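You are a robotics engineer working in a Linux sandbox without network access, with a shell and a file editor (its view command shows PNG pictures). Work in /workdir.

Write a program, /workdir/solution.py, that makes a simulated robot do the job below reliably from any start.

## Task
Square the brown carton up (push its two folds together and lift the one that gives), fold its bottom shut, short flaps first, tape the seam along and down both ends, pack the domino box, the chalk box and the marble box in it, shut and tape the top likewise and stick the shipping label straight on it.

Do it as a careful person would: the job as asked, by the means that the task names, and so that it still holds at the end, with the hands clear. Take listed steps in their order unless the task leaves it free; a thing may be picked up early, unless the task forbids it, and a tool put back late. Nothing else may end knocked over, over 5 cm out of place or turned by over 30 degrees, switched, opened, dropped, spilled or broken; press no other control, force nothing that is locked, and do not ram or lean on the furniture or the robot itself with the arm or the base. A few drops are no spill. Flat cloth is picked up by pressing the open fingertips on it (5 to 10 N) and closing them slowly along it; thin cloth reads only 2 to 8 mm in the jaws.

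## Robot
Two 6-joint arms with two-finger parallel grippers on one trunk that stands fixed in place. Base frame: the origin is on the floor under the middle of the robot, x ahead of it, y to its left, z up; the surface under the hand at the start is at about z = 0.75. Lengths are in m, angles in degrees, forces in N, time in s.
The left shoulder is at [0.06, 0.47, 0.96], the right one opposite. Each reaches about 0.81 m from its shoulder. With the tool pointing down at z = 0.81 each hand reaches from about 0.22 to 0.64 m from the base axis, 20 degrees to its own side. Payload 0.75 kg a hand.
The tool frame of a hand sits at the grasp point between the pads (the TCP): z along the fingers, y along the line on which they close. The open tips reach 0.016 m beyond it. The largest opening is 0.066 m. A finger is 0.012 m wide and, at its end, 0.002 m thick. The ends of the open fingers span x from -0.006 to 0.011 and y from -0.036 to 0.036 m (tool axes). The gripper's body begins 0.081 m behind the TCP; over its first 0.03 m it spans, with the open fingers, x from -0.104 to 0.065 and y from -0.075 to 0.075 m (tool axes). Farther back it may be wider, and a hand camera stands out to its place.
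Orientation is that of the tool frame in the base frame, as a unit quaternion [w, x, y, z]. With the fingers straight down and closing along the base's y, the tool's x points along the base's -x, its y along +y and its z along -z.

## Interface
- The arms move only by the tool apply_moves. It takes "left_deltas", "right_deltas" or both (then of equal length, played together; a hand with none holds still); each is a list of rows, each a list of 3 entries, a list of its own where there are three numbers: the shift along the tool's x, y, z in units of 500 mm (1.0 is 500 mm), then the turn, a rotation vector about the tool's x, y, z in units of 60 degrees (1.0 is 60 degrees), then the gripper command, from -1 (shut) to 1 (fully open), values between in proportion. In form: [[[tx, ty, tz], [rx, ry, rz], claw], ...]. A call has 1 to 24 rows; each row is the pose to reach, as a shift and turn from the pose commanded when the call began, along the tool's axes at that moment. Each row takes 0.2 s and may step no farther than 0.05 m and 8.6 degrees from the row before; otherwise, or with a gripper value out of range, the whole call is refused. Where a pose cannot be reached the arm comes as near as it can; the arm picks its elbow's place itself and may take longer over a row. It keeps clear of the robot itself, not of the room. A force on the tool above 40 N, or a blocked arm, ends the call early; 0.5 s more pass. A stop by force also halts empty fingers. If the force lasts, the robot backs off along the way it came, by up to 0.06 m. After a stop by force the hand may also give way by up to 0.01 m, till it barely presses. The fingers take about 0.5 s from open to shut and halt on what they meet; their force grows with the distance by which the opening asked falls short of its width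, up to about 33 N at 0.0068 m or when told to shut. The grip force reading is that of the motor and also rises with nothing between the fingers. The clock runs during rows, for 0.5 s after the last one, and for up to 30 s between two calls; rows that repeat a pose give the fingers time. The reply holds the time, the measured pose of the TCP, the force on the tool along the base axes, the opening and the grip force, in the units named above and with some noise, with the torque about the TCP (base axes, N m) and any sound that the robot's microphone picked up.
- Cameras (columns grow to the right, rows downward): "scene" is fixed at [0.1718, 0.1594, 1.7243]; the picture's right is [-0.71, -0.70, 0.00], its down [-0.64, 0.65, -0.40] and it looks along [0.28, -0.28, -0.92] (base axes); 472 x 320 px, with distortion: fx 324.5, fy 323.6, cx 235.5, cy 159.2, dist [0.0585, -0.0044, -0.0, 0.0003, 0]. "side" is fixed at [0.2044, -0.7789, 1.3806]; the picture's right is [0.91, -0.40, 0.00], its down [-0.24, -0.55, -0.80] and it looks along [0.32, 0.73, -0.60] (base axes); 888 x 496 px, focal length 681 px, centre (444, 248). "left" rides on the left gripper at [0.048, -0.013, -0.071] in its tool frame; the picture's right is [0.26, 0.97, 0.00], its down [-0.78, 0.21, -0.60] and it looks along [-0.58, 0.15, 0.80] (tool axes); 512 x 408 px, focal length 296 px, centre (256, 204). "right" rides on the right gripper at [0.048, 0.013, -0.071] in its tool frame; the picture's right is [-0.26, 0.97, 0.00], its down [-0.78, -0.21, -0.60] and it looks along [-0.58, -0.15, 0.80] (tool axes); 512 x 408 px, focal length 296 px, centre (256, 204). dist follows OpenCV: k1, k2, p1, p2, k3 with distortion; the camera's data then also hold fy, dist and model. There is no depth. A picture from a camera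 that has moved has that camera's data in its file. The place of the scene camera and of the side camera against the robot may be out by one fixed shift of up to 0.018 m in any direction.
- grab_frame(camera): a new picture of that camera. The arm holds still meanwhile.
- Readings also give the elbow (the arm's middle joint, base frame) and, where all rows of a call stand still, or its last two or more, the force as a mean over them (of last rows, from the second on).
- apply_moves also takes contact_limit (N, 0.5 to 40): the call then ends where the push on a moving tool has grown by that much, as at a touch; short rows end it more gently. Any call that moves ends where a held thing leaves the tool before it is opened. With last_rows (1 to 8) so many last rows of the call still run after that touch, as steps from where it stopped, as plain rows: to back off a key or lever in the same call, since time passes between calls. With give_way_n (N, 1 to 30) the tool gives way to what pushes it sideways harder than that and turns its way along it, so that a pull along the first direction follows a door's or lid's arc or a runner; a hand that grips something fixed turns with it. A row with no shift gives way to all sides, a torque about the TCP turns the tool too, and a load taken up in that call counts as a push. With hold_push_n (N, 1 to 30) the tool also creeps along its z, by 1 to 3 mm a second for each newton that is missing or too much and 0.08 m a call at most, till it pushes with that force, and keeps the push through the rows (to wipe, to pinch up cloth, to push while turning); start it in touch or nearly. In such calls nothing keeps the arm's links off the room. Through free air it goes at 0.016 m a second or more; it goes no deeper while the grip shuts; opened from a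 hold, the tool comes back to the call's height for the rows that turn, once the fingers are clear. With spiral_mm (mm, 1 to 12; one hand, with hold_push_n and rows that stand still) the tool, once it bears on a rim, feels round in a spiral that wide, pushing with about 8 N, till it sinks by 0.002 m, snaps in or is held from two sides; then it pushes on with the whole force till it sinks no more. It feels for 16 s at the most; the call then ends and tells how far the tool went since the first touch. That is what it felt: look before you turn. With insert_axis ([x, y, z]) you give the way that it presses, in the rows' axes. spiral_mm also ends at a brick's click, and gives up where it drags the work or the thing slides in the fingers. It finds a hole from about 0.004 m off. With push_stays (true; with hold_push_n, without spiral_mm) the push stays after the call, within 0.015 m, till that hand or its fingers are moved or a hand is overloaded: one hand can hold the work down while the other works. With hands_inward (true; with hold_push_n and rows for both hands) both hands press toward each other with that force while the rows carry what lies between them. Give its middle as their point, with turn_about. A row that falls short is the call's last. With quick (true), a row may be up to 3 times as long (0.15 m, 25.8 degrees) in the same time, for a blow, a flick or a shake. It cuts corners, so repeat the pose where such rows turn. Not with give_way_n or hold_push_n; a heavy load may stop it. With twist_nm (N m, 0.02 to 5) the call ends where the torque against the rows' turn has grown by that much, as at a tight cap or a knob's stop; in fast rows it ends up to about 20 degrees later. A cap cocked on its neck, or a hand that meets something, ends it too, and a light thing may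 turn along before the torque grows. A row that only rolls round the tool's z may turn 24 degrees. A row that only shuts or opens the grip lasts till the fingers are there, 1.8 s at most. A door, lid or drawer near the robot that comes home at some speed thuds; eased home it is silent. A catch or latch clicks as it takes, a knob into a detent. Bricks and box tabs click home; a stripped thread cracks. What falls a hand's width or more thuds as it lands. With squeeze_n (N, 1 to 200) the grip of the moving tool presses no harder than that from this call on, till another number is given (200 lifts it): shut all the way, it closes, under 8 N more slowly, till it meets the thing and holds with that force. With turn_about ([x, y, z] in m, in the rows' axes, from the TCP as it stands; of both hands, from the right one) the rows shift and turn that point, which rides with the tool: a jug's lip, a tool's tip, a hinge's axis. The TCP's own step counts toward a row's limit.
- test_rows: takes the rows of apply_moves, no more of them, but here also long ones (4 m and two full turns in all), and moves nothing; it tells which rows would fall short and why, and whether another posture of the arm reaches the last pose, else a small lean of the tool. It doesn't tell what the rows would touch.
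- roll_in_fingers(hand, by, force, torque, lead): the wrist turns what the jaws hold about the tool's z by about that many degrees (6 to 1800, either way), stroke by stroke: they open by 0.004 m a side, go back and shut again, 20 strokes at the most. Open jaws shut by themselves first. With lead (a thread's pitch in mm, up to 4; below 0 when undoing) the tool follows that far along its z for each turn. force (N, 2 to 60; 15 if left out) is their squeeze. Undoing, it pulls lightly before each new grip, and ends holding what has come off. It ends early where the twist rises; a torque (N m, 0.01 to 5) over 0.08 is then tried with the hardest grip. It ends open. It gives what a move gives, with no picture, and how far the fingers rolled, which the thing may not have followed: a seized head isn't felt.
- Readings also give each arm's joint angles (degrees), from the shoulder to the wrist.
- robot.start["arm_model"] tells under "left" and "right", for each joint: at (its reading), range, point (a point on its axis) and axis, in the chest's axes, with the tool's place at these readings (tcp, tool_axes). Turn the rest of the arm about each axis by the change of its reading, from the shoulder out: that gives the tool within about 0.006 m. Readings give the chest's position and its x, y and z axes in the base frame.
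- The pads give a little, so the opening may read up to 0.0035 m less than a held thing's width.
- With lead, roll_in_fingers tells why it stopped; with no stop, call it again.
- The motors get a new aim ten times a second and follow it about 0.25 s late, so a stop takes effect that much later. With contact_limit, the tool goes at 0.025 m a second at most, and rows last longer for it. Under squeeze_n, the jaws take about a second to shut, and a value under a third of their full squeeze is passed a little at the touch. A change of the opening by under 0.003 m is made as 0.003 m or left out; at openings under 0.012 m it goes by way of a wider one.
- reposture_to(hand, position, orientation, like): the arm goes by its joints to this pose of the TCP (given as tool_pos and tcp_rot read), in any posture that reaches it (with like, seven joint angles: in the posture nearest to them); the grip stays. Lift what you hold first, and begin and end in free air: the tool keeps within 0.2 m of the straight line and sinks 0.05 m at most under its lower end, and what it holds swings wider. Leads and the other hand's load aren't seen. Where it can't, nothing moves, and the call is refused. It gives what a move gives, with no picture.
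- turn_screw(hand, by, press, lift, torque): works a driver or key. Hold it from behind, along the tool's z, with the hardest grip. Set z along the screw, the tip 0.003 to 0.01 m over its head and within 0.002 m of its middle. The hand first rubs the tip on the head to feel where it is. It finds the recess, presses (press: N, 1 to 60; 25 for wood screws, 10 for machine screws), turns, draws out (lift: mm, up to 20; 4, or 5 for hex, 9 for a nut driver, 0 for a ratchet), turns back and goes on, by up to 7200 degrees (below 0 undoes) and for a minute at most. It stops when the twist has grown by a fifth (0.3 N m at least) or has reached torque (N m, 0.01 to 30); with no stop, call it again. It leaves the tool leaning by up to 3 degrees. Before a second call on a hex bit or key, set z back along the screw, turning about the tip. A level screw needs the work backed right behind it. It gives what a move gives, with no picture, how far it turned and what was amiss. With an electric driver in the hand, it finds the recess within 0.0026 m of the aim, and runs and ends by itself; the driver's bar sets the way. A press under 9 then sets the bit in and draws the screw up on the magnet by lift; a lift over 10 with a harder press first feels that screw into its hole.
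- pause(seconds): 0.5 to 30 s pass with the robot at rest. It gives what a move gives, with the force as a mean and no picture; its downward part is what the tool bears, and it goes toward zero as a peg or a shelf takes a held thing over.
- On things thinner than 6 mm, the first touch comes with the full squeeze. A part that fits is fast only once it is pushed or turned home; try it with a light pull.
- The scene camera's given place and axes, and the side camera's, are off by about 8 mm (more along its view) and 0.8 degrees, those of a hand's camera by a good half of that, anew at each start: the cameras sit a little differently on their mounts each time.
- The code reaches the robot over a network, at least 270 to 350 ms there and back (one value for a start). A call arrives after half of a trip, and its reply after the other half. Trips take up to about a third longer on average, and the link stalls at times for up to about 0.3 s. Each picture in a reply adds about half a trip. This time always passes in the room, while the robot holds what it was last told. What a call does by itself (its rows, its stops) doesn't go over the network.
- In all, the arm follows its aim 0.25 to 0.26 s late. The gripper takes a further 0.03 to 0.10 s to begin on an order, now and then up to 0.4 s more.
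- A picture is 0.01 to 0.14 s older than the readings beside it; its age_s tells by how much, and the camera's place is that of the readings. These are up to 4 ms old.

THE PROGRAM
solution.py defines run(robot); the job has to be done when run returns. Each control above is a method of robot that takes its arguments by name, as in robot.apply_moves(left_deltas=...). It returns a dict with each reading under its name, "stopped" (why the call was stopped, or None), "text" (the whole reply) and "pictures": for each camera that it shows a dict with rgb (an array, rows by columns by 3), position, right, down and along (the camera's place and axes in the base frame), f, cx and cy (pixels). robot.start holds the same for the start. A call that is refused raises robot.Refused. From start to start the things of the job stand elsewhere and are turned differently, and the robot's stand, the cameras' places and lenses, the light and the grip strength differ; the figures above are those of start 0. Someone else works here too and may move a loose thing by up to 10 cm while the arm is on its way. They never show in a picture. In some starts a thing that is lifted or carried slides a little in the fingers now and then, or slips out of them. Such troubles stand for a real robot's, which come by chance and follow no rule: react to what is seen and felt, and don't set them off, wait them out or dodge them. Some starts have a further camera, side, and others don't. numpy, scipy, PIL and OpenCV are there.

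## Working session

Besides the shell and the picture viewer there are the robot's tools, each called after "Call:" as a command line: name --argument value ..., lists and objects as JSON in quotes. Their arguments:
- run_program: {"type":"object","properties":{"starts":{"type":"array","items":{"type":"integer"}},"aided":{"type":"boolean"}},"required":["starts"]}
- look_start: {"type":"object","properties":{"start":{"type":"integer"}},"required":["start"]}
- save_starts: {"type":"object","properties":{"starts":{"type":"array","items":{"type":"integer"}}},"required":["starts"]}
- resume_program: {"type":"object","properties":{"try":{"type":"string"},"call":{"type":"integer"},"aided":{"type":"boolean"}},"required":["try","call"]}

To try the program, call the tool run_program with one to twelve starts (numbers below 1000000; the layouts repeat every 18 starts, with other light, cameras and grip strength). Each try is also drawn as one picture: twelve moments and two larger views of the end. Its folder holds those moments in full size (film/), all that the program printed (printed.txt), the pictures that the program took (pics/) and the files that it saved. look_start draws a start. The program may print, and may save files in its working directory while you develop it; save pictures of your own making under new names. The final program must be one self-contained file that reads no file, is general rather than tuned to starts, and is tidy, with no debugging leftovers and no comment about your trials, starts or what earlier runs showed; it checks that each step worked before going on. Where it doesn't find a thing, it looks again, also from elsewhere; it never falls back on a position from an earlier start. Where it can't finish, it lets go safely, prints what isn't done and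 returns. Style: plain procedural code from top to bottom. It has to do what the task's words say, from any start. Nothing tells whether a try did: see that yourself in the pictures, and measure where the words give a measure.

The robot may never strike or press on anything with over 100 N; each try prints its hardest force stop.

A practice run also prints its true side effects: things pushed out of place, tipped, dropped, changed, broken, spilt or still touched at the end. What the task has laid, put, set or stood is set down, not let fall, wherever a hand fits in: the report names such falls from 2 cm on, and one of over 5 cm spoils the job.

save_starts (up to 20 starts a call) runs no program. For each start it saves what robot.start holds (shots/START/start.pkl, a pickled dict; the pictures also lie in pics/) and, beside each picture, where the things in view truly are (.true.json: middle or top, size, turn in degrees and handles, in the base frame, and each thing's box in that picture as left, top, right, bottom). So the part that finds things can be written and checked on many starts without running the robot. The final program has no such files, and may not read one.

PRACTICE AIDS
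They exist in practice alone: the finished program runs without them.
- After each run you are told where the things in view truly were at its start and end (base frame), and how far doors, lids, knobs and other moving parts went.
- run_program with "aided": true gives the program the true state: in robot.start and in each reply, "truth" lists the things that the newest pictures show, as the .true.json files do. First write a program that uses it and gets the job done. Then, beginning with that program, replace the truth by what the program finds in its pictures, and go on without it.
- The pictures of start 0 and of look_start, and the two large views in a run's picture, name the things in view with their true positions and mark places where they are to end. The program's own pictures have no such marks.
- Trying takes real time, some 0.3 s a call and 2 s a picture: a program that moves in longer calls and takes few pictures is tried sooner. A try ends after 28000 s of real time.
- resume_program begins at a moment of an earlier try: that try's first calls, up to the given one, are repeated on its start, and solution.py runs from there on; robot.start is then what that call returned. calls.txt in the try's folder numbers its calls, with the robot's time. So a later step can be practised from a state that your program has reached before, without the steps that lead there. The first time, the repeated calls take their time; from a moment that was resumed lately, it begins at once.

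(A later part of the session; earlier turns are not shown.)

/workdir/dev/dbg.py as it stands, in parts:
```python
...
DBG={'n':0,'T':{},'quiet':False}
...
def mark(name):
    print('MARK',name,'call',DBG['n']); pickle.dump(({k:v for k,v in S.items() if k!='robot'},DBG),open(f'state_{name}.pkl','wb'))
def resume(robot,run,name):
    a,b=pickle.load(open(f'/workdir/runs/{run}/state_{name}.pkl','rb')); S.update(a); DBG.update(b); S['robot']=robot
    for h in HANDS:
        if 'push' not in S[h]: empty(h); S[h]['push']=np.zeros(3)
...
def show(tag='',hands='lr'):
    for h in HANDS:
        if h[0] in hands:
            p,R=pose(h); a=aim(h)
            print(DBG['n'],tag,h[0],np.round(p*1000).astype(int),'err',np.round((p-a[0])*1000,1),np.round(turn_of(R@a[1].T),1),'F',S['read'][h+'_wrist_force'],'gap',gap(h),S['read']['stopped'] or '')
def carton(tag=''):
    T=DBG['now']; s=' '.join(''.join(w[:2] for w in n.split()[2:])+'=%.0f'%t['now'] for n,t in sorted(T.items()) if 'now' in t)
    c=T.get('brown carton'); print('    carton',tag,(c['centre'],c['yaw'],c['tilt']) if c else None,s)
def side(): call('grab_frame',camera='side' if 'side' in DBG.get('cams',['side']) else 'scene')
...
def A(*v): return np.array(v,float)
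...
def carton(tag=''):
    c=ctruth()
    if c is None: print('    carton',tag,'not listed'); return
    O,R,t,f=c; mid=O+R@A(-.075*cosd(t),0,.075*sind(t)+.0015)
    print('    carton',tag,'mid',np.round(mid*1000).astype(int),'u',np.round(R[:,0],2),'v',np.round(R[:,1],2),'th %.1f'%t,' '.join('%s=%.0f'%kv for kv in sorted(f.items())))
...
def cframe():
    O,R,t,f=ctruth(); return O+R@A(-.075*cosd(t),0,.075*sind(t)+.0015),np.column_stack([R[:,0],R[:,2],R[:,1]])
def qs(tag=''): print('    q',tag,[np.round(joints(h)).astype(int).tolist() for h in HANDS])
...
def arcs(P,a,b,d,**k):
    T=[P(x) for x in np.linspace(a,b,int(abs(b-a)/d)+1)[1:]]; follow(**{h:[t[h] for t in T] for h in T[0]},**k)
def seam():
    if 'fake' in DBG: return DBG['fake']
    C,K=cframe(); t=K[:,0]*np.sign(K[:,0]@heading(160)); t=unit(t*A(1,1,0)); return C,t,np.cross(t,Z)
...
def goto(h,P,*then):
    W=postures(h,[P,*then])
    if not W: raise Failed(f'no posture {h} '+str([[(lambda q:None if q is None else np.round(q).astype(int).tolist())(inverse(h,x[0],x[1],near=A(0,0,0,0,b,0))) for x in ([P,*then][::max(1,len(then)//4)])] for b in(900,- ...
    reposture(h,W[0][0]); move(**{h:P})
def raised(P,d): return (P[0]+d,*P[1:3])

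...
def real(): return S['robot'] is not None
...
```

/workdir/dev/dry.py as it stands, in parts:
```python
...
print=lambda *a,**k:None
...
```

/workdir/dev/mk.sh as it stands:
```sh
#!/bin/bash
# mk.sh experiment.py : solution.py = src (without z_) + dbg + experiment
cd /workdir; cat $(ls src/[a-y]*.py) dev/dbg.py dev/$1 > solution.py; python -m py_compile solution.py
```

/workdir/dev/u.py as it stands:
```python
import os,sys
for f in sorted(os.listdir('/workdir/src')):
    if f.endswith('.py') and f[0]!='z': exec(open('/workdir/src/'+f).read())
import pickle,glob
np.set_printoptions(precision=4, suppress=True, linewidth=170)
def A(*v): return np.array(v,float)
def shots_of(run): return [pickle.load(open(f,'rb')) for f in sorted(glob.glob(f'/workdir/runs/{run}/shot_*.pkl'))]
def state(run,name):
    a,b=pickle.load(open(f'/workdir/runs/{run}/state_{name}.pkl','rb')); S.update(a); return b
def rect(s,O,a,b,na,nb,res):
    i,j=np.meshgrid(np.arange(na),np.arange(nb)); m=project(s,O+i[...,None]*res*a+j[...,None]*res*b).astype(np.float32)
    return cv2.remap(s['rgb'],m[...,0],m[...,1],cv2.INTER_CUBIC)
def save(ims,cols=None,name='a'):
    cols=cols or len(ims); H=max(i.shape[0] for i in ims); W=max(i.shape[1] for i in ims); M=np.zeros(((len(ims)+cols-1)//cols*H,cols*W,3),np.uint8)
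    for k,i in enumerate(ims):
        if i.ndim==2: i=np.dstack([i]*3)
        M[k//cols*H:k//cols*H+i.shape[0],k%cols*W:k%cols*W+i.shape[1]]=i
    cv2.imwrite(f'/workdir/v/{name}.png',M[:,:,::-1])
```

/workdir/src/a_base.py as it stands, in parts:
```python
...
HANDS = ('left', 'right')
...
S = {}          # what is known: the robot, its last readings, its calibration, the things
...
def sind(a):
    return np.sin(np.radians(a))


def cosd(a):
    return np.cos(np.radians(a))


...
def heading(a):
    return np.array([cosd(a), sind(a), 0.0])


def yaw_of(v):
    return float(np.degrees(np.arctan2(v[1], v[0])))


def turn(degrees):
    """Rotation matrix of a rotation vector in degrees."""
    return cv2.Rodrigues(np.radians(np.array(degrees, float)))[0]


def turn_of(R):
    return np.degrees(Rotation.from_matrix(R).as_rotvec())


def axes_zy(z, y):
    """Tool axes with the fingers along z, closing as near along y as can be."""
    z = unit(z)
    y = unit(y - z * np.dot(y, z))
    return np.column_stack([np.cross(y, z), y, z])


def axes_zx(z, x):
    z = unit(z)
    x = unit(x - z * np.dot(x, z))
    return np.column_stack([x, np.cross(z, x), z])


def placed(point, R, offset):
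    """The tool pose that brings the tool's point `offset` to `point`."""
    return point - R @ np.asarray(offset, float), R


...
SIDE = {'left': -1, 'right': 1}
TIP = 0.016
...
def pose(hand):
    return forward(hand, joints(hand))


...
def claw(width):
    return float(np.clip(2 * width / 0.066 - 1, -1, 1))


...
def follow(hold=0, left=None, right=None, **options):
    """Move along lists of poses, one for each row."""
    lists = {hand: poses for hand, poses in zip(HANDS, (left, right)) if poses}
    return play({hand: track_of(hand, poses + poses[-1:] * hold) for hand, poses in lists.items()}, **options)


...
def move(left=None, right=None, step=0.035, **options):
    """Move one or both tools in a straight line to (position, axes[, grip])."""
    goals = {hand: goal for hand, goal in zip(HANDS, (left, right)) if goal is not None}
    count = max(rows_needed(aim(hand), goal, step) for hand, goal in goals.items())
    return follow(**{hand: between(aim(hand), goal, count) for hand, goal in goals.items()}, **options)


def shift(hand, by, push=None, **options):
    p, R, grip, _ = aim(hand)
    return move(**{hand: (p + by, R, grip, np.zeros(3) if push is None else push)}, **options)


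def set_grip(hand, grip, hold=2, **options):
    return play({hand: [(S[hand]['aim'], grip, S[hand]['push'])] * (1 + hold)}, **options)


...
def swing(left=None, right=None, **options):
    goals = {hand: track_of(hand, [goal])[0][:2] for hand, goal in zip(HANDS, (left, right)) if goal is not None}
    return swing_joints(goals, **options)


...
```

View /workdir/runs/055_start1/film.png

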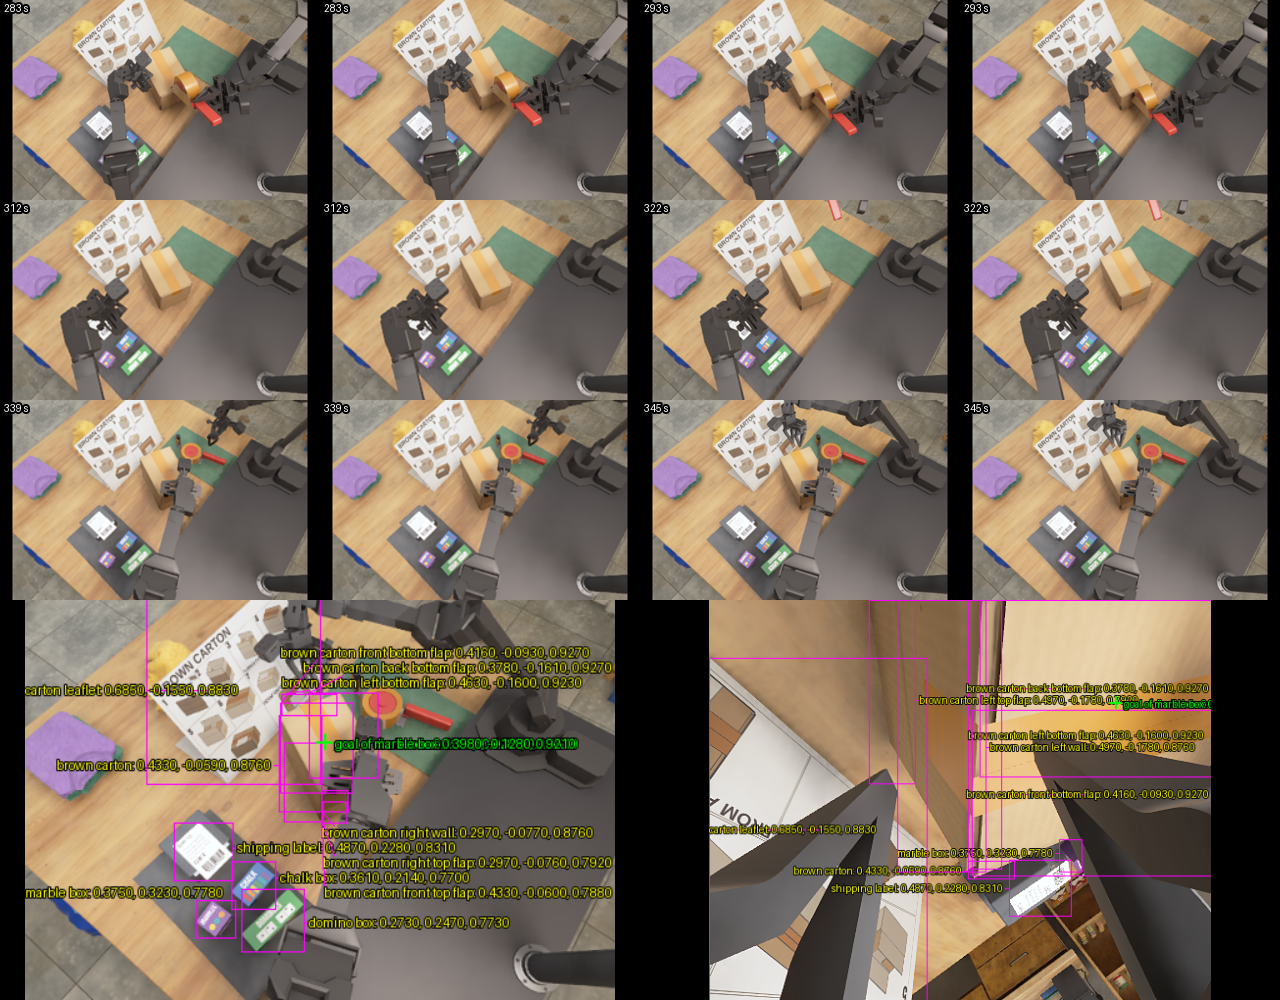

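View /workdir/start0/pics/000_side.png

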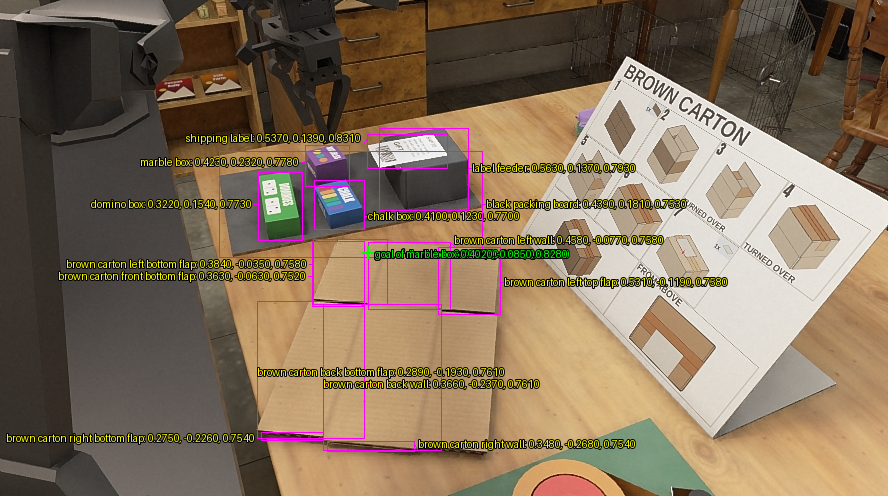

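```bash
cd /workdir && cat dev/e16.py dev/e17.py; for r in 029 030; do echo == $r; cat runs/${r}_start1/printed.txt | cut -c1-220; done; cat dev/lay.py; python dev/lay.py | head -40
```

```text
def hold(h,P,K,w,v,m,eps,out,g=0.05):
    """two tips on a short wall; m: up direction in (w,v) degrees from +w toward -v"""
    s=-SIDE[h]; mm=K@A(0,cosd(m),-sind(m)); z=-s*K[:,0]*cosd(eps)-mm*sind(eps); R=axes_zx(z,-mm)
    return (*placed(P+K@A(s*(0.1135+out),w,v),R,(0.007,0,TIP)),claw(g))
def run(robot):
    resume(robot,'027_start1','square'); DBG['quiet']=True; P,K=cframe()
    H=lambda P,K,out: {h:hold(h,P,K,0.04,-0.02,45,25,out) for h in HANDS}
    for h,(p,R,g) in H(P,K,0.04).items():
        reposture(h,inverse(h,p+Z*0.1,R,near=A(30,0,130,-50,-50,-30)))
    show('over'); qs()
    move(**H(P,K,0.015)); move(**H(P,K,0.0),step=0.005,hold=2); show('squeeze'); carton()
    path=[(P+Z*0.02*k,K) for k in range(1,4)]+[(P+Z*(0.06+0.02*sind(2*a))+X*0.02*a/90,turn(Y*a)@K) for a in np.linspace(0,90,16)[1:]]
    T=[H(*x,0.0) for x in path]; mark('held'); picture('left'); picture('right')
    for k in range(0,18,3):
        follow(left=[t['left'] for t in T[k:k+3]],right=[t['right'] for t in T[k:k+3]],hold=1); show('turn'); carton(); side()
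        if cframe()[0][2]<0.84: return
    P2,K2=path[-1]; P2=A(P2[0],P2[1],0.75+0.1255-0.004)
    move(**H(P2,K2,0.0),step=0.005,hold=1); show('down'); carton()
    move(**H(P2,K2,0.03),step=0.006); carton(); side(); mark('stand')
def run(robot):
    resume(robot,'029_start1','held'); DBG['quiet']=True
    def st(tag):
        c=ctruth(); print(tag,[np.round(pose(h)[0]*1000,1) for h in HANDS],[S['read'][h+'_wrist_force'] for h in HANDS],np.round(cframe()[0]*1000,1),np.round(c[1][:,0],2),np.round(c[1][:,1],2),c[2])
    def mv(dz,dy,**k): move(**{h:(aim(h)[0]+Z*dz+Y*SIDE[h]*dy,aim(h)[1]) for h in HANDS},**k)
    st('start')
    for dy in (0,0.004,0.004):
        mv(0,dy,step=0.004,hold=1); st('squeeze')
        for k in range(3): mv(0.005,0,step=0.002,hold=1); st('up')
        mv(-0.015,0,step=0.003,hold=1); st('down')
== 029
73 over l [341  63 983] err [ 1.8 -0.2  5.5] [-0.2 -0.9  0.1] F [-0.9, 0.4, 1.1] gap 0.03 
73 over r [ 339 -266  975] err [ 3.7  0.6 -2.5] [-0.2  0.5 -0.2] F [7.0, 1.6, -3.6] gap 0.03 
    q  [[46, 8, 126, -48, -35, -15], [6, -7, 146, -83, -60, -5]]
75 squeeze l [342  28 872] err [ 4.1  4.7 -5.6] [1.2 0.2 0.7] F [-4.3, 13.6, 2.4] gap 0.05 
75 squeeze r [ 340 -231  877] err [ 4.6 -4.1 -1.3] [-0.3 -0.3 -1.3] F [-4.5, -11.6, 4.4] gap 0.0498 
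    carton  mid [367 -98 829] u [0.03 1.   0.  ] v [ 1.   -0.03  0.  ] th 91.1 babo=0 bat=0 fbo=0 lbo=-0 lt=0 rbo=0 rt=-0
MARK held call 75
78 turn l [339  23 938] err [0.9 0.2 0.4] [ 0.4 -0.1 -0. ] F [0.0, 1.4, -5.5] gap 0.05 
78 turn r [ 335 -228  936] err [-0.4 -0.6 -1.6] [-0.7  0.3 -0. ] F [0.7, -0.9, -5.6] gap 0.0498 
    carton  mid [367 -99 829] u [0.02 1.   0.  ] v [ 1.   -0.02 -0.  ] th 90.9 babo=0 bat=0 lbo=-0 lt=0 rbo=0 rt=-0
== 030
start [array([342.5,  27.8, 872.2]), array([ 340.5, -231.1,  876.5])] [[-4.3, 13.6, 2.4], [-4.5, -11.6, 4.4]] [367.5 -98.3 828.6] [0.03 1.   0.  ] [ 1.   -0.03  0.  ] 91.1
squeeze [array([343.3,  28. , 872.2]), array([ 340.7, -231. ,  876.6])] [[-3.4, 13.1, 3.0], [-2.9, -11.6, 3.3]] [367.5 -98.4 828.6] [0.03 1.   0.  ] [ 1.   -0.03  0.  ] 91.2
up [array([344.8,  27.7, 878.7]), array([ 340.1, -231. ,  880.1])] [[0.7, 10.0, -5.1], [0.1, -10.5, -5.5]] [367.2 -98.5 828.6] [0.02 1.   0.  ] [ 1.   -0.02  0.  ] 91.2
up [array([345.6,  27.7, 884.7]), array([ 341.1, -231.4,  885. ])] [[3.4, 7.5, -5.9], [0.5, -10.0, -6.9]] [366.9 -98.7 828.6] [0.02 1.   0.  ] [ 1.   -0.02 -0.  ] 91.2
up [array([345.4,  27.5, 888.7]), array([ 341.2, -231.4,  890.4])] [[1.4, 8.1, -6.4], [2.0, -10.8, -6.6]] [367.  -98.8 828.6] [0.02 1.   0.  ] [ 1.   -0.02 -0.  ] 91.2
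down [array([345.1,  28.1, 873.1]), array([ 341.9, -231. ,  877.7])] [[-1.3, 11.3, 2.8], [-2.9, -9.5, 4.1]] [367.2 -98.3 828.6] [0.03 1.   0.  ] [ 1.   -0.03 -0.  ] 91.4
squeeze [array([346.6,  29. , 868. ]), array([ 342.7, -229.8,  877.3])] [[-4.8, 21.4, 3.4], [-6.0, -18.3, 7.8]] [368.5 -97.4 828.6] [0.03 1.   0.  ] [ 1.   -0.03  0.  ] 91.8
up [array([348.2,  28.3, 873.7]), array([ 343.1, -230. ,  878.6])] [[0.1, 16.3, -6.2], [-0.9, -14.7, -4.7]] [368.5 -98.3 828.6] [0.03 1.   0.  ] [ 1.   -0.03  0.  ] 91.9
up [array([349.1,  28.6, 879.1]), array([ 343.5, -230.1,  883.7])] [[1.3, 14.7, -6.8], [1.9, -15.8, -5.8]] [368.6 -98.3 828.6] [0.03 1.   0.  ] [ 1.   -0.03  0.  ] 91.9
up [array([349.1,  28.4, 884.3]), array([ 343.3, -230.1,  889.3])] [[1.4, 14.7, -6.8], [2.8, -16.0, -5.7]] [369.2 -98.6 828.8] [0.04 1.   0.  ] [ 1.   -0.04  0.  ] 91.9
down [array([349.2,  28.9, 871.3]), array([ 343.1, -229.8,  876.3])] [[-1.5, 17.2, 3.2], [-4.2, -15.8, 5.2]] [369.7 -98.4 828.6] [0.04 1.   0.  ] [ 1.   -0.04  0.  ] 92.3
squeeze [array([341.5,  17.9, 872.4]), array([ 338.5, -220.9,  877. ])] [[-1.9, 6.3, 1.0], [-4.0, -4.2, 4.7]] [367.8 -99.9 865.5] [0.09 0.94 0.34] [ 1.  -0.1  0. ] 115.7
up [array([342. ,  16.4, 884. ]), array([ 338.6, -219.5,  881.6])] [[1.7, 1.1, -4.7], [0.6, -3.1, -6.2]] [ 368.4 -100.9  868.4] [0.1  0.92 0.37] [ 0.99 -0.11  0.  ] 117.9
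up [array([340.3,  14.8, 888.3]), array([ 339.1, -219.5,  886.2])] [[1.2, 0.4, -5.4], [0.8, -0.6, -6.2]] [ 367.8 -101.5  871.1] [0.09 0.92 0.39] [ 0.99 -0.1   0.  ] 118.7
up [array([340. ,  14.5, 893.4]), array([ 338.8, -218.7,  892.2])] [[1.5, -1.3, -6.3], [3.0, -0.9, -6.7]] [ 368.5 -101.5  873.3] [0.09 0.91 0.41] [ 1.   -0.09 -0.01] 119.2
down [array([343.7,  16.9, 877.5]), array([ 338.5, -218.9,  879.4])] [[-1.0, 7.0, 4.4], [-4.2, -4.7, 4.0]] [ 369.  -101.2  864.9] [0.12 0.93 0.34] [ 0.99 -0.13 -0.  ] 118.7
import json,glob,numpy as np
def layout(k):
    T={}
    for f in sorted(glob.glob(f'/workdir/shots/{k}/pics/*.true.json')):
        for t in json.load(open(f))['things']: T.setdefault(t['name'],t)
    return T
if __name__=='__main__':
    names=set()
    for k in range(18):
        T=layout(k); names|=set(T); s=f'{k:2d}'
        for n in ['brown carton front bottom flap','black packing board','green side board','red tape gun','label feeder','domino box','chalk box','marble box']:
            t=T.get(n)
            s+=' | '+(('%4d %4d %4d'%(t['centre'][0]*1000,t['centre'][1]*1000,t.get('yaw',T.get('brown carton inside',{}).get('yaw',0)))) if t else ' '*14)
        print(s)
    print(names)
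    for n in ['green side board','red tape gun','label feeder']: print([layout(k).get(n) for k in range(18) if n in layout(k)][0])
 0 |  363  -63 -120 |  439  181  -94 |                |                |  563  137  -94 |  322  154  -97 |  410  123  -90 |  423  232  -86
 1 |  273   -9  -90 |  391  272  -95 |                |                |                |  273  247  -98 |  361  214  -91 |  375  323  -87
 2 |  354 -106 -105 |  433  160  -91 |                |                |  558  123  -91 |  317  127  -94 |  407  101  -87 |  414  210  -83
 3 |  341  -46  -98 |  503  224  -83 |                |                |  632  204  -83 |  393  176  -86 |  485  162  -79 |  477  272  -75
 4 |  384  -92 -122 |  512  179  -83 |                |                |  641  160  -83 |  402  130  -86 |  494  117  -79 |  486  226  -75
 5 |  417 -215  -60 |  542  117  -84 |                |                |                |  432   70  -87 |  524   55  -80 |  517  164  -76
 6 |  349  -71  -86 |  481  305  106 |                |                |  350  305  106 |  583  370  103 |  489  370  110 |  514  262  114
 7 |  381  -75  -90 |  464  190  -90 |                |                |  590  155  -90 |  349  155  -93 |  439  130  -86 |  444  240  -82
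 8 |  401  -15 -107 |  485  281  -89 |                |                |                |  370  245  -92 |  460  221  -85 |  464  331  -81
 9 |  330  -86 -106 |  364  190  -90 |                |                |  490  155  -90 |  249  155  -93 |  339  130  -86 |  344  240  -82
10 |  364  -53 -108 |  479  222  -84 |                |                |  607  200  -84 |  368  176  -87 |  460  160  -80 |  454  270  -76
11 |  324 -155  -81 |  490  121  -90 |                |                |  616   86  -90 |  375   87  -93 |  465   61  -86 |  471  171  -82
12 |  336  -95  -88 |  484  184  -82 |                |                |                |  375  133  -85 |  468  121  -78 |  457  231  -74
13 |  315 -168  -75 |  431  118  -89 |                |                |  558   86  -89 |  317   80  -92 |  407   57  -85 |  409  168  -81
14 |  272 -148  -84 |                |                |                |                |  324  128  -87 |  416  112  -80 |  410  222  -76
15 |  322    0 -105 |  415  254  -90 |                |                |                |  300  219  -93 |  390  194  -86 |  395  304  -82
16 |  260  -86  -94 |  454  198  -90 |                |                |  580  164  -90 |  339  163  -93 |  429  138  -86 |  434  248  -82
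17 |  248 -208  -83 |  366  110  -86 |                |                |  494   83  -86 |  254   68  -89 |  345   48  -82 |  343  159  -78
{'brown carton', 'brown carton right bottom flap', 'chalk box', 'shipping label', 'brown carton back wall', 'brown carton front top flap', 'label feeder', 'brown carton inside', 'brown carton back bottom flap', 'brown carton right top flap', 'brown carton right wall', 'brown carton left wall', 'black packing board', 'brown carton left bottom flap', 'brown carton front bottom flap', 'brown carton back top flap', 'brown carton left top flap', 'domino box', 'marble box'}Traceback (most recent call last):
  File "/workdir/dev/lay.py", line 16, in <module>
    for n in ['green side board','red tape gun','label feeder']: print([layout(k).get(n) for k in range(18) if n in layout(k)][0])
                                                                       ~~~~~~~~~~~~~~~~~~~~~~~~~~~~~~~~~~~~~~~~~~~~~~~~~~~~~~~^^^
IndexError: list index out of range
```

```bash
cd /workdir && cat > dev/e39.py <<'E'
def run(robot):
    resume(robot,'055_start1','back'); C,t,w=seam(); DBG['quiet']=False
    def hands(tau,roll,out,dz,F,g,u=0.03):
        P={}
        for h in HANDS:
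            n=-SIDE[h]*w; z=-n*cosd(tau)-Z*sind(tau); R=turn(z*roll)@axes_zx(z,Z)
            P[h]=(*placed(C+n*(0.0785+out)+Z*(0.035+dz)+t*u,R,(0.0,0,TIP+0.001)),g,-n*F)
        return P
    def st(tag): print(tag,[np.round(A(t,w,Z)@(pose(h)[0]-C)*1000) for h in HANDS],[np.round(A(t,w,Z)@S['read'][h+'_wrist_force'],1) for h in HANDS],np.round((seam()[0]-C)*1000,1))
    first=True
    for tau,g,F in((25,1.0,8),(8,1.0,8),(0,1.0,8),(0,-1.0,8),(0,1.0,16)):
        P=hands(tau,0,0.025,0,0,g)
        if first:
            for h in HANDS: goto(h,raised(P[h],Z*0.08),P[h],hands(0,0,0,0,0,g)[h])
        first=False
        move(**P); move(**hands(tau,0,0.0,0,0,g),step=0.006); move(**hands(tau,0,0,0,F,g),step=0.0006,hold=1); st(f'{tau} {g} squeeze')
        move(**hands(tau,0,0,0.015,F,g),step=0.003,hold=1); st('   up')
        move(**hands(tau,0,0,-0.002,F,g),step=0.003,hold=1); move(**hands(tau,0,0.02,0,0,g),step=0.004)
    qs(); side()
E
python dev/dry.py e39.py -v | head -12; dev/mk.sh e39.py
```

```text
line 14  [[35, 44, 56, 66, 78, 84]]
line 14  [[27, -20, 146, 101, 33, 60]]
line 16  [[35, 49, 62, 69, 74, 74], [27, -3, 153, 128, 43, 26]]
line 16  [[38, 50, 60, 69, 72, 76], [31, 0, 149, 132, 41, 25]]
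line 16  [[38, 50, 60, 69, 72, 76], [31, 0, 149, 132, 41, 25]]
line 17  [[38, 49, 59, 69, 73, 78], [31, -3, 148, 128, 38, 30]]
line 18  [[38, 50, 60, 69, 72, 75], [31, 1, 149, 133, 41, 24]]
line 18  [[36, 49, 61, 69, 74, 74], [28, -2, 152, 129, 42, 26]]
line 16 r:gun=10 [[33, 55, 63, 86, 80, 63], [24, 14, 156, 139, 74, 7]]
line 16 r:gun=10 [[36, 56, 62, 87, 78, 63], [28, 15, 152, 143, 72, 8]]
line 16 r:gun=18 [[36, 56, 62, 87, 78, 63], [28, 15, 152, 143, 72, 8]]
line 17 r:gun=20 [[36, 54, 62, 87, 78, 65], [28, 11, 152, 142, 68, 10]]
```

```bash
cd /workdir && python dev/dry.py e39.py | tail -22
```

```text
line 16 r:gun=10 [[33, 55, 63, 86, 80, 63], [24, 14, 156, 139, 74, 7]]
line 16 r:gun=10 [[36, 56, 62, 87, 78, 63], [28, 15, 152, 143, 72, 8]]
line 16 r:gun=18 [[36, 56, 62, 87, 78, 63], [28, 15, 152, 143, 72, 8]]
line 17 r:gun=20 [[36, 54, 62, 87, 78, 65], [28, 11, 152, 142, 68, 10]]
line 18 r:gun=17 [[36, 56, 62, 87, 78, 63], [28, 16, 152, 143, 72, 7]]
line 18 r:gun=10 [[34, 55, 63, 86, 80, 63], [25, 14, 155, 140, 74, 7]]
line 16 r:gun=2 [[33, 58, 63, 93, 85, 59], [23, 23, 155, 140, 89, 1]]
line 16 r:gun=9 [[36, 59, 61, 95, 82, 59], [28, 24, 152, 145, 86, 3]]
line 18 r:gun=9 [[34, 59, 62, 94, 84, 59], [24, 23, 155, 141, 89, 1]]
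line 16 r:gun=5 [[33, 58, 63, 93, 85, 59], [23, 23, 155, 140, 89, 1]]
line 16 r:gun=9 [[36, 59, 61, 95, 82, 59], [28, 24, 152, 145, 86, 3]]
line 18 r:gun=9 [[34, 59, 62, 94, 84, 59], [24, 23, 155, 141, 89, 1]]
line 16 r:gun=5 [[33, 58, 63, 93, 85, 59], [23, 23, 155, 140, 89, 1]]
line 16 r:gun=9 [[36, 59, 61, 95, 82, 59], [28, 24, 152, 145, 86, 3]]
line 18 r:gun=9 [[34, 59, 62, 94, 84, 59], [24, 23, 155, 141, 89, 1]]
ok
```

Call:
resume_program --try "055_start1" --call 176 --aided true

```text
start 1: the program ran to its end; ended at 400 s after 35 calls; force stops 0; side effects: none; picture: runs/056_start1/film.png
truly, at the start (base frame, m): domino box middle [0.273, 0.247, 0.773], turned -98.0 degrees; brown carton inside top [0.317, -0.008, 0.828], turned -90.0 degrees; chalk box middle [0.361, 0.214, 0.77], turned -91.0 degrees; marble box middle [0.375, 0.323, 0.778], turned -87.0 degrees; shipping label middle [0.487, 0.228, 0.831], turned -95.0 degrees; brown carton left wall middle [0.362, 0.027, 0.758], turned to 2.0 degrees (shut 90.0, open 0.0); brown carton front bottom flap middle [0.273, -0.009, 0.752], turned to 0.0 degrees (shut 90.0, open 0.0); brown carton left bottom flap middle [0.277, 0.027, 0.758], turned to 0.0 degrees (shut 90.0, open 0.0); brown carton back wall middle [0.363, -0.158, 0.761], turned to 178.0 degrees (shut 90.0, open 0.0); brown carton front top flap middle [0.451, -0.008, 0.752], turned to 0.0 degrees (shut 90.0, open 0.0); brown carton left top flap middle [0.447, 0.028, 0.758], turned to 0.0 degrees (shut 90.0, open 0.0); brown carton back bottom flap middle [0.274, -0.158, 0.761], turned to 0.0 degrees (shut 90.0, open 0.0); brown carton back top flap middle [0.452, -0.157, 0.761], turned to 0.0 degrees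 (shut 90.0, open 0.0); black packing board middle [0.391, 0.272, 0.753], turned -95.0 degrees; brown carton right wall middle [0.363, -0.193, 0.754], turned to 2.0 degrees (shut 90.0, open 0.0); brown carton right bottom flap middle [0.278, -0.194, 0.754], turned to -0.0 degrees (shut 90.0, open 0.0)
truly, at the end (base frame, m): brown carton middle [0.431, -0.055, 0.876], turned 155.0 degrees; domino box middle [0.273, 0.247, 0.773], turned -98.0 degrees; brown carton inside top [0.398, -0.125, 0.921], turned 155.0 degrees; chalk box middle [0.361, 0.214, 0.77], turned -91.0 degrees; marble box middle [0.375, 0.323, 0.778], turned -87.0 degrees; shipping label middle [0.487, 0.228, 0.831], turned -95.0 degrees; brown carton back wall middle [0.362, -0.193, 0.876], turned to 91.3 degrees (shut 90.0, open 0.0); brown carton back bottom flap middle [0.378, -0.158, 0.927], turned to 90.0 degrees (shut 90.0, open 0.0); brown carton front bottom flap middle [0.414, -0.09, 0.927], turned to 89.8 degrees (shut 90.0, open 0.0); brown carton right bottom flap middle [0.33, -0.093, 0.923], turned to 89.7 degrees (shut 90.0, open 0.0); brown carton back top flap middle [0.362, -0.193, 0.788], turned to -0.4 degrees (shut 90.0, open 0.0); brown carton front top flap middle [0.43, -0.056, 0.788], turned to 1.2 degrees (shut 90.0, open 0.0); brown carton right wall middle [0.295, -0.076, 0.876], turned to 88.7 degrees (shut 90.0, open 0.0); brown carton left bottom flap middle [0.463, -0.155, 0.923], turned to 89.7 degrees (shut 90.0, open 0.0); brown carton right top flap middle [0.295, -0.076, 0.792], turned to -0.0 degrees (shut 90.0, open 0.0); brown carton left wall middle [0.497, -0.172, 0.876], turned to 88.7 degrees (shut 90.0, open 0.0)
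truly, parts that move: brown carton left wall turns from 90 (shut) to 0 (open) degrees: 2 at the start, 2 to 88.8 on the way, 88.7 at the end; brown carton front bottom flap turns from 90 (shut) to 0 (open) degrees: 0 at the start, 0 to 89.9 on the way, 89.8 at the end; brown carton left bottom flap turns from 90 (shut) to 0 (open) degrees: 0 at the start, 0 to 89.9 on the way, 89.7 at the end; brown carton back wall turns from 90 (shut) to 0 (open) degrees: 178 at the start, 91.2 to 178 on the way, 91.3 at the end; brown carton front top flap turns from 90 (shut) to 0 (open) degrees: 0 at the start, 0 to 4.8 on the way, 1.2 at the end; brown carton left top flap turns from 90 (shut) to 0 (open) degrees: 0 at the start, 0 to 0 on the way, 0 at the end; brown carton back bottom flap turns from 90 (shut) to 0 (open) degrees: 0 at the start, 0 to 90.3 on the way, 90 at the end; brown carton back top flap turns from 90 (shut) to 0 (open) degrees: 0 at the start, -0.5 to 1 on the way, -0.4 at the end
25 1.0 squeeze [array([ 27., 101.,  38.]), array([ 30., -93.,  43.])] [array([ 2.2, 13.6, -1.3]), array([  3.3, -17.8,   2.4])] [4.3 7.3 0.7]
   up [array([ 27., 100.,  60.]), array([ 31., -93.,  55.])] [array([-1.2, 10.8, -4. ]), array([ -0.9, -11.8,  -7.2])] [ 3.   9.7 10.2]
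8 1.0 squeeze [array([29., 98., 34.]), array([ 28., -93.,  38.])] [array([ 4.2, 12.1, -1.4]), array([  1.8, -15.8,  -0.6])] [4.6 5.7 0.4]
   up [array([28., 98., 56.]), array([ 27., -93.,  52.])] [array([-3.7,  7. , -4.7]), array([-2.6, -5.3, -8.4])] [ 6.5  6.8 18.1]
0 1.0 squeeze [array([30., 96., 34.]), array([ 29., -94.,  35.])] [array([9.4, 9.6, 1.1]), array([  1.3, -11.2,   3.6])] [3.4 4.6 1.5]
   up [array([29., 97., 52.]), array([ 28., -92.,  51.])] [array([-11.3,   6.3,  -5.2]), array([-1.1, -3. , -7.7])] [ 4.4  6.2 18.2]
0 -1.0 squeeze [array([29., 96., 38.]), array([ 29., -94.,  37.])] [array([-10.6,   7.6,  -6. ]), array([  1.5, -10.7,   4.1])] [5.2 5.8 4.1]
   up [array([29., 97., 52.]), array([ 28., -93.,  50.])] [array([-9.4,  6. , -5.1]), array([-2.4, -4.9, -8.9])] [ 5.6  6.6 17.2]
0 1.0 squeeze [array([30., 96., 31.]), array([ 29., -93.,  37.])] [array([ 2.5, 14.6, -2.6]), array([  2.8, -19.1,   5.2])] [3.3 5.3 0.2]
   up [array([29., 98., 50.]), array([ 27., -91.,  53.])] [array([-11. ,  13.7,  -6.7]), array([ -1.9, -12.7,  -8.1])] [ 5.5  6.8 17.6]
    q  [[34, 58, 62, 93, 84, 59], [24, 24, 154, 141, 89, 1]]
```

```bash
cd /workdir
cat > dev/e40.py <<'E'
def run(robot):
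    resume(robot,'055_start1','back'); C,t,w=seam()
    P0=C+t*0.055+Z*0.035
    corners=np.array([t*a+Z*b for a in(-.1685,.0585) for b in(-.1605,.017)])
    def hands(P,a,out,F):
        RL=turn(w*a)@axes_zx(-w,-Z); RR=axes_zx(w*cosd(8)-Z*sind(8),-Z)
        return dict(left=(*placed(P+w*(0.0785+out),RL,(0.002,0,TIP+0.001)),1.0,-w*F),right=(*placed(P-w*(0.0785+out),RR,(0.002,0,TIP+0.001)),-1.0,w*F))
    def at(a,lift,out=0,F=9):
        P=P0-t*0.12*a/90; P[2]=0.75+lift-(corners@turn(w*a).T)[:,2].min(); return hands(P,a,out,F)
    for h in HANDS: goto(h,raised(at(0,0,0.03,0)[h],Z*0.1),*[at(a,0.02)[h] for a in range(0,91,15)])
    move(**at(0,0,0.02,0)); move(**at(0,0,0,0),step=0.006); move(**at(0,0),step=0.0006,hold=1); show('squeeze'); carton()
    move(**at(0,0.02),step=0.005); carton()
    for a in(0,30,60): arcs(lambda a:at(a,0.02),a,a+30,5); show(a+30); carton(); side()
    move(**at(90,-0.002),step=0.005,hold=1); show('down'); carton()
    move(**at(90,-0.002,0.003,0),step=0.001); move(**at(90,0,0.03,0)); carton(); mark('end')
    if real() and abs(cframe()[1][2,0])<0.95: return
    for h in HANDS: shift(h,Z*0.13-SIDE[h]*w*0.03)
    swing(left=(A(.36,.2,1.1),axes_zx(-Z-Y*0.4,-X)))
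    C2=cframe()[0] if real() else P0-t*0.085-Z*0.047
    z=(-t*cosd(25)+w*sind(25)); R=axes_zy(z*cosd(8)-Z*sind(8),-Z); R0=axes_zy(z,-Z); rel=t*0.104+Z*0.112
    t1=heading(165); T1=turn(Z*(165-yaw_of(t)))@turn(w*90); C1=A(.41,-.16,.75+.0525)
    box=np.array([t*a+w*b+Z*c for a in(-.0525,.1255) for b in(-.0785,.0785) for c in(-.1135,.1135)])
    path=[(C2+rel+Z*0.03*f,R0) for f in(.3,.65,1)]
    for f in np.linspace(0,1,18)[1:]:
        T=turn(turn_of(T1)*f); c=C2+(C1-C2)*f; c[2]=.78-(box@T.T)[:,2].min(); path.append((c+T@rel,T@R0))
    p=C2+rel
    goto('right',(p-z*0.05+Z*0.06,R,claw(0.04)),*path)
    move(right=(p-z*0.05,R)); move(right=(p,R),step=0.015,hold=1); set_grip('right',-1,hold=4); show('pinched','r'); carton()
    follow(right=path[:10]); carton(); side(); follow(right=path[10:]); carton()
    move(right=(C1+T1@rel-Z*0.001,T1@R0),step=0.008,hold=1); carton()
    set_grip('right',claw(0.03)); shift('right',Z*0.08); carton(); side(); qs(); mark('up')
E
python dev/dry.py e40.py -v; dev/mk.sh e40.py
```

```text
FAILED line [10] no posture left [[[33, 43, 73, 93, 84, -115], [36, 52, 72, 95, 82, -124], [36, 51, 64, 94, 82, -101], [36, 54, 54, 93, 82, -78], [35, 59, 42, 92, 82, -56], None, None, None], [[33, 43, 73, -87, -84, 65], [36, 52, 72, -85, -82, 56], [36, 51, 64, -86, -82, 79], [36, 54, 54, -87, -82, 102], [35, 59, 42, -88, -82, 124], None, None, None]]
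```

```bash
cd /workdir && cat > dev/e40.py <<'E'
def run(robot):
    resume(robot,'055_start1','back'); C,t,w=seam()
    P0=C+t*0.055+Z*0.035; P1=A(.47,-.13,0); h0=yaw_of(t)
    corners=np.array([t*a+Z*b for a in(-.1685,.0585) for b in(-.1605,.017)])
    def hands(P,a,out,F,w):
        RL=turn(w*a)@axes_zx(-w,-Z); RR=axes_zx(w*cosd(8)-Z*sind(8),-Z)
        return dict(left=(*placed(P+w*(0.0785+out),RL,(0.002,0,TIP+0.001)),1.0,-w*F),right=(*placed(P-w*(0.0785+out),RR,(0.002,0,TIP+0.001)),-1.0,w*F))
    def at(a,lift,out=0,F=9):
        P=P0+(P1-P0)*a/90; P[2]=0.75+lift-(corners@turn(w*a).T)[:,2].min(); return hands(P,a,out,F,turn(Z*(180-h0)*a/90)@w)
    for h in HANDS: goto(h,raised(at(0,0,0.03,0)[h],Z*0.1),*[at(a,0.02)[h] for a in range(0,91,15)])
    move(**at(0,0,0.02,0)); move(**at(0,0,0,0),step=0.006); move(**at(0,0),step=0.0006,hold=1); show('squeeze'); carton()
    move(**at(0,0.02),step=0.005); carton()
    for a in(0,30,60): arcs(lambda a:at(a,0.02),a,a+30,5); show(a+30); carton(); side()
    move(**at(90,-0.002),step=0.005,hold=1); show('down'); carton()
    move(**at(90,-0.002,0.003,0),step=0.001); move(**at(90,0,0.03,0)); carton(); mark('end')
    if real() and abs(cframe()[1][2,0])<0.95: return
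    t,w=-X,Y
    for h in HANDS: shift(h,Z*0.13-SIDE[h]*w*0.03)
    swing(left=(A(.36,.2,1.1),axes_zx(-Z-Y*0.4,-X)))
    C2=cframe()[0] if real() else P1+t*0.035+Z*.8635
    z=(-t*cosd(25)+w*sind(25)); R=axes_zy(z*cosd(8)-Z*sind(8),-Z); R0=axes_zy(z,-Z); rel=t*0.104+Z*0.112
    t1=heading(165); T1=turn(Z*(165-yaw_of(t)))@turn(w*90); C1=A(.41,-.16,.75+.0525)
    box=np.array([t*a+w*b+Z*c for a in(-.0525,.1255) for b in(-.0785,.0785) for c in(-.1135,.1135)])
    path=[(C2+rel+Z*0.03*f,R0) for f in(.3,.65,1)]
    for f in np.linspace(0,1,18)[1:]:
        T=turn(turn_of(T1)*f); c=C2+(C1-C2)*f; c[2]=.78-(box@T.T)[:,2].min(); path.append((c+T@rel,T@R0))
    p=C2+rel
    goto('right',(p-z*0.05+Z*0.06,R,claw(0.04)),*path)
    move(right=(p-z*0.05,R)); move(right=(p,R),step=0.015,hold=1); set_grip('right',-1,hold=4); show('pinched','r'); carton()
    follow(right=path[:10]); carton(); side(); follow(right=path[10:]); carton()
    move(right=(C1+T1@rel-Z*0.001,T1@R0),step=0.008,hold=1); carton()
    set_grip('right',claw(0.03)); shift('right',Z*0.08); carton(); side(); qs(); mark('up')
E
python dev/dry.py e40.py -v; dev/mk.sh e40.py
```

```text
line 10  [[33, 43, 73, 93, 84, -115]]
line 10  [[29, -19, 156, -47, -49, 30]]
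line 11  [[34, 54, 72, 94, 84, -126], [31, 13, 158, -33, -75, 5]]
line 11  [[36, 54, 71, 95, 82, -126], [34, 14, 155, -30, -72, 6]]
line 11  [[36, 54, 71, 95, 82, -126], [34, 14, 155, -30, -72, 6]]
line 12  [[36, 52, 72, 95, 82, -124], [34, 8, 155, -31, -67, 9]]
line 13  [[36, 44, 74, 98, 74, -89], [19, 1, 141, -65, -62, 35]]
line 13  [[36, 43, 75, 103, 67, -61], [11, 12, 124, -82, -71, 45]]
line 13  [[36, 49, 76, 113, 61, -41], [7, 31, 105, -91, -80, 44]]
line 14  [[36, 52, 75, 114, 62, -43], [7, 34, 105, -90, -80, 41]]
line 15  [[36, 52, 76, 114, 62, -44], [6, 34, 106, -91, -80, 41]]
line 15  [[34, 49, 81, 113, 65, -45], [2, 33, 106, -93, -82, 41]]
line 18  [[31, 32, 84, 105, 63, -30]]
line 18  [[-2, 18, 102, -98, -88, 61]]
line 19  [[33, 0, 85, 18, 83, 33]]
line 28  [[79, -8, 140, -110, 58, 45]]
line 29  [[79, 3, 144, -118, 64, 61]]
line 29  [[70, 8, 137, -125, 59, 62]]
line 29  [[70, 8, 137, -125, 59, 62]]
line 30  [[52, -5, 115, -58, 26, 0]]
line 30  [[25, 27, 78, 22, 60, -59]]
line 31  [[25, 29, 81, 23, 55, -62]]
line 32  [[25, 29, 81, 23, 55, -62]]
line 32  [[25, 25, 72, 21, 67, -56]]
ok
```

Call:
resume_program --try "055_start1" --call 176 --aided true

```text
start 1: the program ran to its end; ended at 391 s after 32 calls; force stops 0; side effects: none; picture: runs/057_start1/film.png
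truly, at the start (base frame, m): domino box middle [0.273, 0.247, 0.773], turned -98.0 degrees; brown carton inside top [0.317, -0.008, 0.828], turned -90.0 degrees; chalk box middle [0.361, 0.214, 0.77], turned -91.0 degrees; marble box middle [0.375, 0.323, 0.778], turned -87.0 degrees; shipping label middle [0.487, 0.228, 0.831], turned -95.0 degrees; brown carton left wall middle [0.362, 0.027, 0.758], turned to 2.0 degrees (shut 90.0, open 0.0); brown carton front bottom flap middle [0.273, -0.009, 0.752], turned to 0.0 degrees (shut 90.0, open 0.0); brown carton left bottom flap middle [0.277, 0.027, 0.758], turned to 0.0 degrees (shut 90.0, open 0.0); brown carton back wall middle [0.363, -0.158, 0.761], turned to 178.0 degrees (shut 90.0, open 0.0); brown carton front top flap middle [0.451, -0.008, 0.752], turned to 0.0 degrees (shut 90.0, open 0.0); brown carton left top flap middle [0.447, 0.028, 0.758], turned to 0.0 degrees (shut 90.0, open 0.0); brown carton back bottom flap middle [0.274, -0.158, 0.761], turned to 0.0 degrees (shut 90.0, open 0.0); brown carton back top flap middle [0.452, -0.157, 0.761], turned to 0.0 degrees (shut 90.0, open 0.0); black packing board middle [0.391, 0.272, 0.753], turned -95.0 degrees; brown carton right wall middle [0.363, -0.193, 0.754], turned to 2.0 degrees (shut 90.0, open 0.0); brown carton right bottom flap middle [0.278, -0.194, 0.754], turned to -0.0 degrees (shut 90.0, open 0.0)
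truly, at the end (base frame, m): brown carton middle [0.433, -0.09, 0.803], turned -16.0 degrees; domino box middle [0.273, 0.247, 0.773], turned -98.0 degrees; brown carton inside top [0.412, -0.163, 0.758], turned -16.0 degrees; chalk box middle [0.361, 0.214, 0.77], turned -91.0 degrees; marble box middle [0.375, 0.323, 0.778], turned -87.0 degrees; shipping label middle [0.487, 0.228, 0.831], turned -95.0 degrees; brown carton right top flap middle [0.521, -0.195, 0.888], turned to -0.4 degrees (shut 90.0, open 0.0); brown carton front top flap middle [0.432, -0.091, 0.892], turned to 0.9 degrees (shut 90.0, open 0.0); brown carton back top flap middle [0.394, -0.239, 0.891], turned to 0.3 degrees (shut 90.0, open 0.0); brown carton right wall middle [0.521, -0.195, 0.803], turned to 88.7 degrees (shut 90.0, open 0.0); carton leaflet middle [0.685, -0.155, 0.883], turned -90.0 degrees; brown carton back wall middle [0.394, -0.238, 0.802], turned to 91.3 degrees (shut 90.0, open 0.0); brown carton right bottom flap middle [0.484, -0.185, 0.756], turned to 89.8 degrees (shut 90.0, open 0.0); brown carton left top flap middle [0.306, -0.134, 0.888], turned to 1.1 degrees (shut 90.0, open 0.0); brown carton front bottom flap middle [0.422, -0.126, 0.752], turned to 89.8 degrees (shut 90.0, open 0.0); brown carton back bottom flap middle [0.404, -0.202, 0.752], turned to 90.1 degrees (shut 90.0, open 0.0)
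truly, parts that move: brown carton left wall turns from 90 (shut) to 0 (open) degrees: 2 at the start, 2 to 88.8 on the way, 88.7 at the end; brown carton front bottom flap turns from 90 (shut) to 0 (open) degrees: 0 at the start, 0 to 89.9 on the way, 89.8 at the end; brown carton left bottom flap turns from 90 (shut) to 0 (open) degrees: 0 at the start, 0 to 89.9 on the way, 89.8 at the end; brown carton back wall turns from 90 (shut) to 0 (open) degrees: 178 at the start, 91.2 to 178 on the way, 91.3 at the end; brown carton front top flap turns from 90 (shut) to 0 (open) degrees: 0 at the start, 0 to 0.9 on the way, 0.9 at the end; brown carton left top flap turns from 90 (shut) to 0 (open) degrees: 0 at the start, 0 to 1.1 on the way, 1.1 at the end; brown carton back bottom flap turns from 90 (shut) to 0 (open) degrees: 0 at the start, 0 to 90.2 on the way, 90.1 at the end; brown carton back top flap turns from 90 (shut) to 0 (open) degrees: 0 at the start, 0 to 0.4 on the way, 0.3 at the end
arton  mid [ 401 -123  877] u [ 0.89 -0.45 -0.  ] v [-0.  0. -1.] th 88.8 babo=90 bat=0 fbo=90 ft=1 lbo=90 rbo=90 rt=-0
    carton  mid [ 402 -122  897] u [ 0.89 -0.45 -0.02] v [-0.01  0.02 -1.  ] th 88.8 babo=90 bat=0 fbo=90 ft=1 lbo=90 rbo=90 rt=-0
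185 30 l [417 -21 999] err [-2.   0.2  4. ] [-0.3 -1.  -0.4] F [8.7, 0.6, -3.1] gap 0.0659 
185 30 r [ 361 -202  996] err [ 2.  -0.6 -1.1] [-0.2  0.  -0.4] F [-5.3, -7.3, -0.8] gap 0.0 
    carton  mid [ 410 -113  934] u [ 0.77 -0.25 -0.59] v [-0.56  0.2  -0.8 ] th 88.7 babo=90 bat=0 fbo=90 ft=1 lbo=90 rbo=90 rt=-0
187 60 l [ 446  -27 1003] err [ 0.1 -0.   5.9] [-0.4 -0.7 -0.3] F [1.7, 7.0, 2.9] gap 0.0658 
187 60 r [ 414 -215 1000] err [-0.5  0.1 -0.8] [-0.7  0.1 -0.4] F [-5.9, -6.0, 0.2] gap 0.0 
    carton  mid [ 411 -112  935] u [ 0.33 -0.06 -0.94] v [-0.93  0.17 -0.34] th 88.7 babo=90 bat=0 fbo=90 ft=1 lbo=90 rbo=90 rt=-0
189 90 l [474 -34 939] err [1.5 0.3 0.5] [ 0.3  0.  -0.1] F [-5.6, 12.1, 3.2] gap 0.0658 
189 90 r [ 468 -226  940] err [-1.9 -0.6 -2.7] [-0.6  0.2 -0.1] F [-6.6, -6.8, 0.2] gap 0.0 
    carton  mid [ 442 -121  882] u [ 0.13 -0.01 -0.99] v [-0.99  0.1  -0.13] th 88.7 babo=90 bat=0 fbo=90 ft=1 lbo=90 rbo=90 rt=-0
191 down l [474 -35 922] err [ 2.  -0.   5.2] [-0.7 -0.2  0.2] F [-3.0, 10.5, 6.5] gap 0.0651 
191 down r [ 474 -226  923] err [ 3.6 -1.2  1.9] [ 0.  -0.3 -0.4] F [-5.9, -8.2, 5.2] gap 0.0 
    carton  mid [ 442 -123  868] u [ 0.05 -0.01 -1.  ] v [-1.    0.08 -0.05] th 88.7 babo=90 bat=0 fbo=90 ft=1 lbo=90 rbo=90 rt=-0
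    carton  mid [ 440 -122  863] u [ 0.    0.02 -1.  ] v [-1.    0.07  0.  ] th 88.7 babo=90 bat=0 fbo=90 ft=1 lbo=90 rbo=90 rt=-0
MARK end call 193
201 pinched r [ 337 -120  977] err [0.3 2.1 1.6] [0.7 0.  0.2] F [-2.5, -2.7, 4.0] gap 0.0028 
    carton  mid [ 433 -120  864] u [-0.    0.01 -1.  ] v [-1.    0.02  0.  ] th 88.7 babo=90 bat=0 fbo=90 ft=1 lbo=90 rbo=90 rt=-3
    carton  mid [ 424 -138  910] u [-0.57  0.12 -0.81] v [-0.81  0.09  0.58] th 88.7 babo=90 bat=0 fbo=90 ft=1 lbo=90 rbo=90 rt=-1
    carton  mid [ 412 -165  829] u [-0.96  0.27 -0.11] v [-0.09  0.07  0.99] th 88.7 babo=90 bat=0 fbo=90 ft=1 lbo=90 lt=1 rbo=90 rt=-5
    carton  mid [ 412 -162  808] u [-0.96  0.28 -0.03] v [-0.02  0.04  1.  ] th 88.7 babo=90 bat=0 fbo=90 ft=1 lbo=90 lt=1 rbo=90 rt=-0
    carton  mid [ 413 -164  803] u [-0.96  0.27 -0.  ] v [-0. -0.  1.] th 88.7 babo=90 bat=0 fbo=90 ft=1 lt=1 rbo=90 rt=-0
    q  [[33, -1, 86, 18, 83, 33], [25, 25, 73, 20, 67, -56]]
MARK up call 208
```

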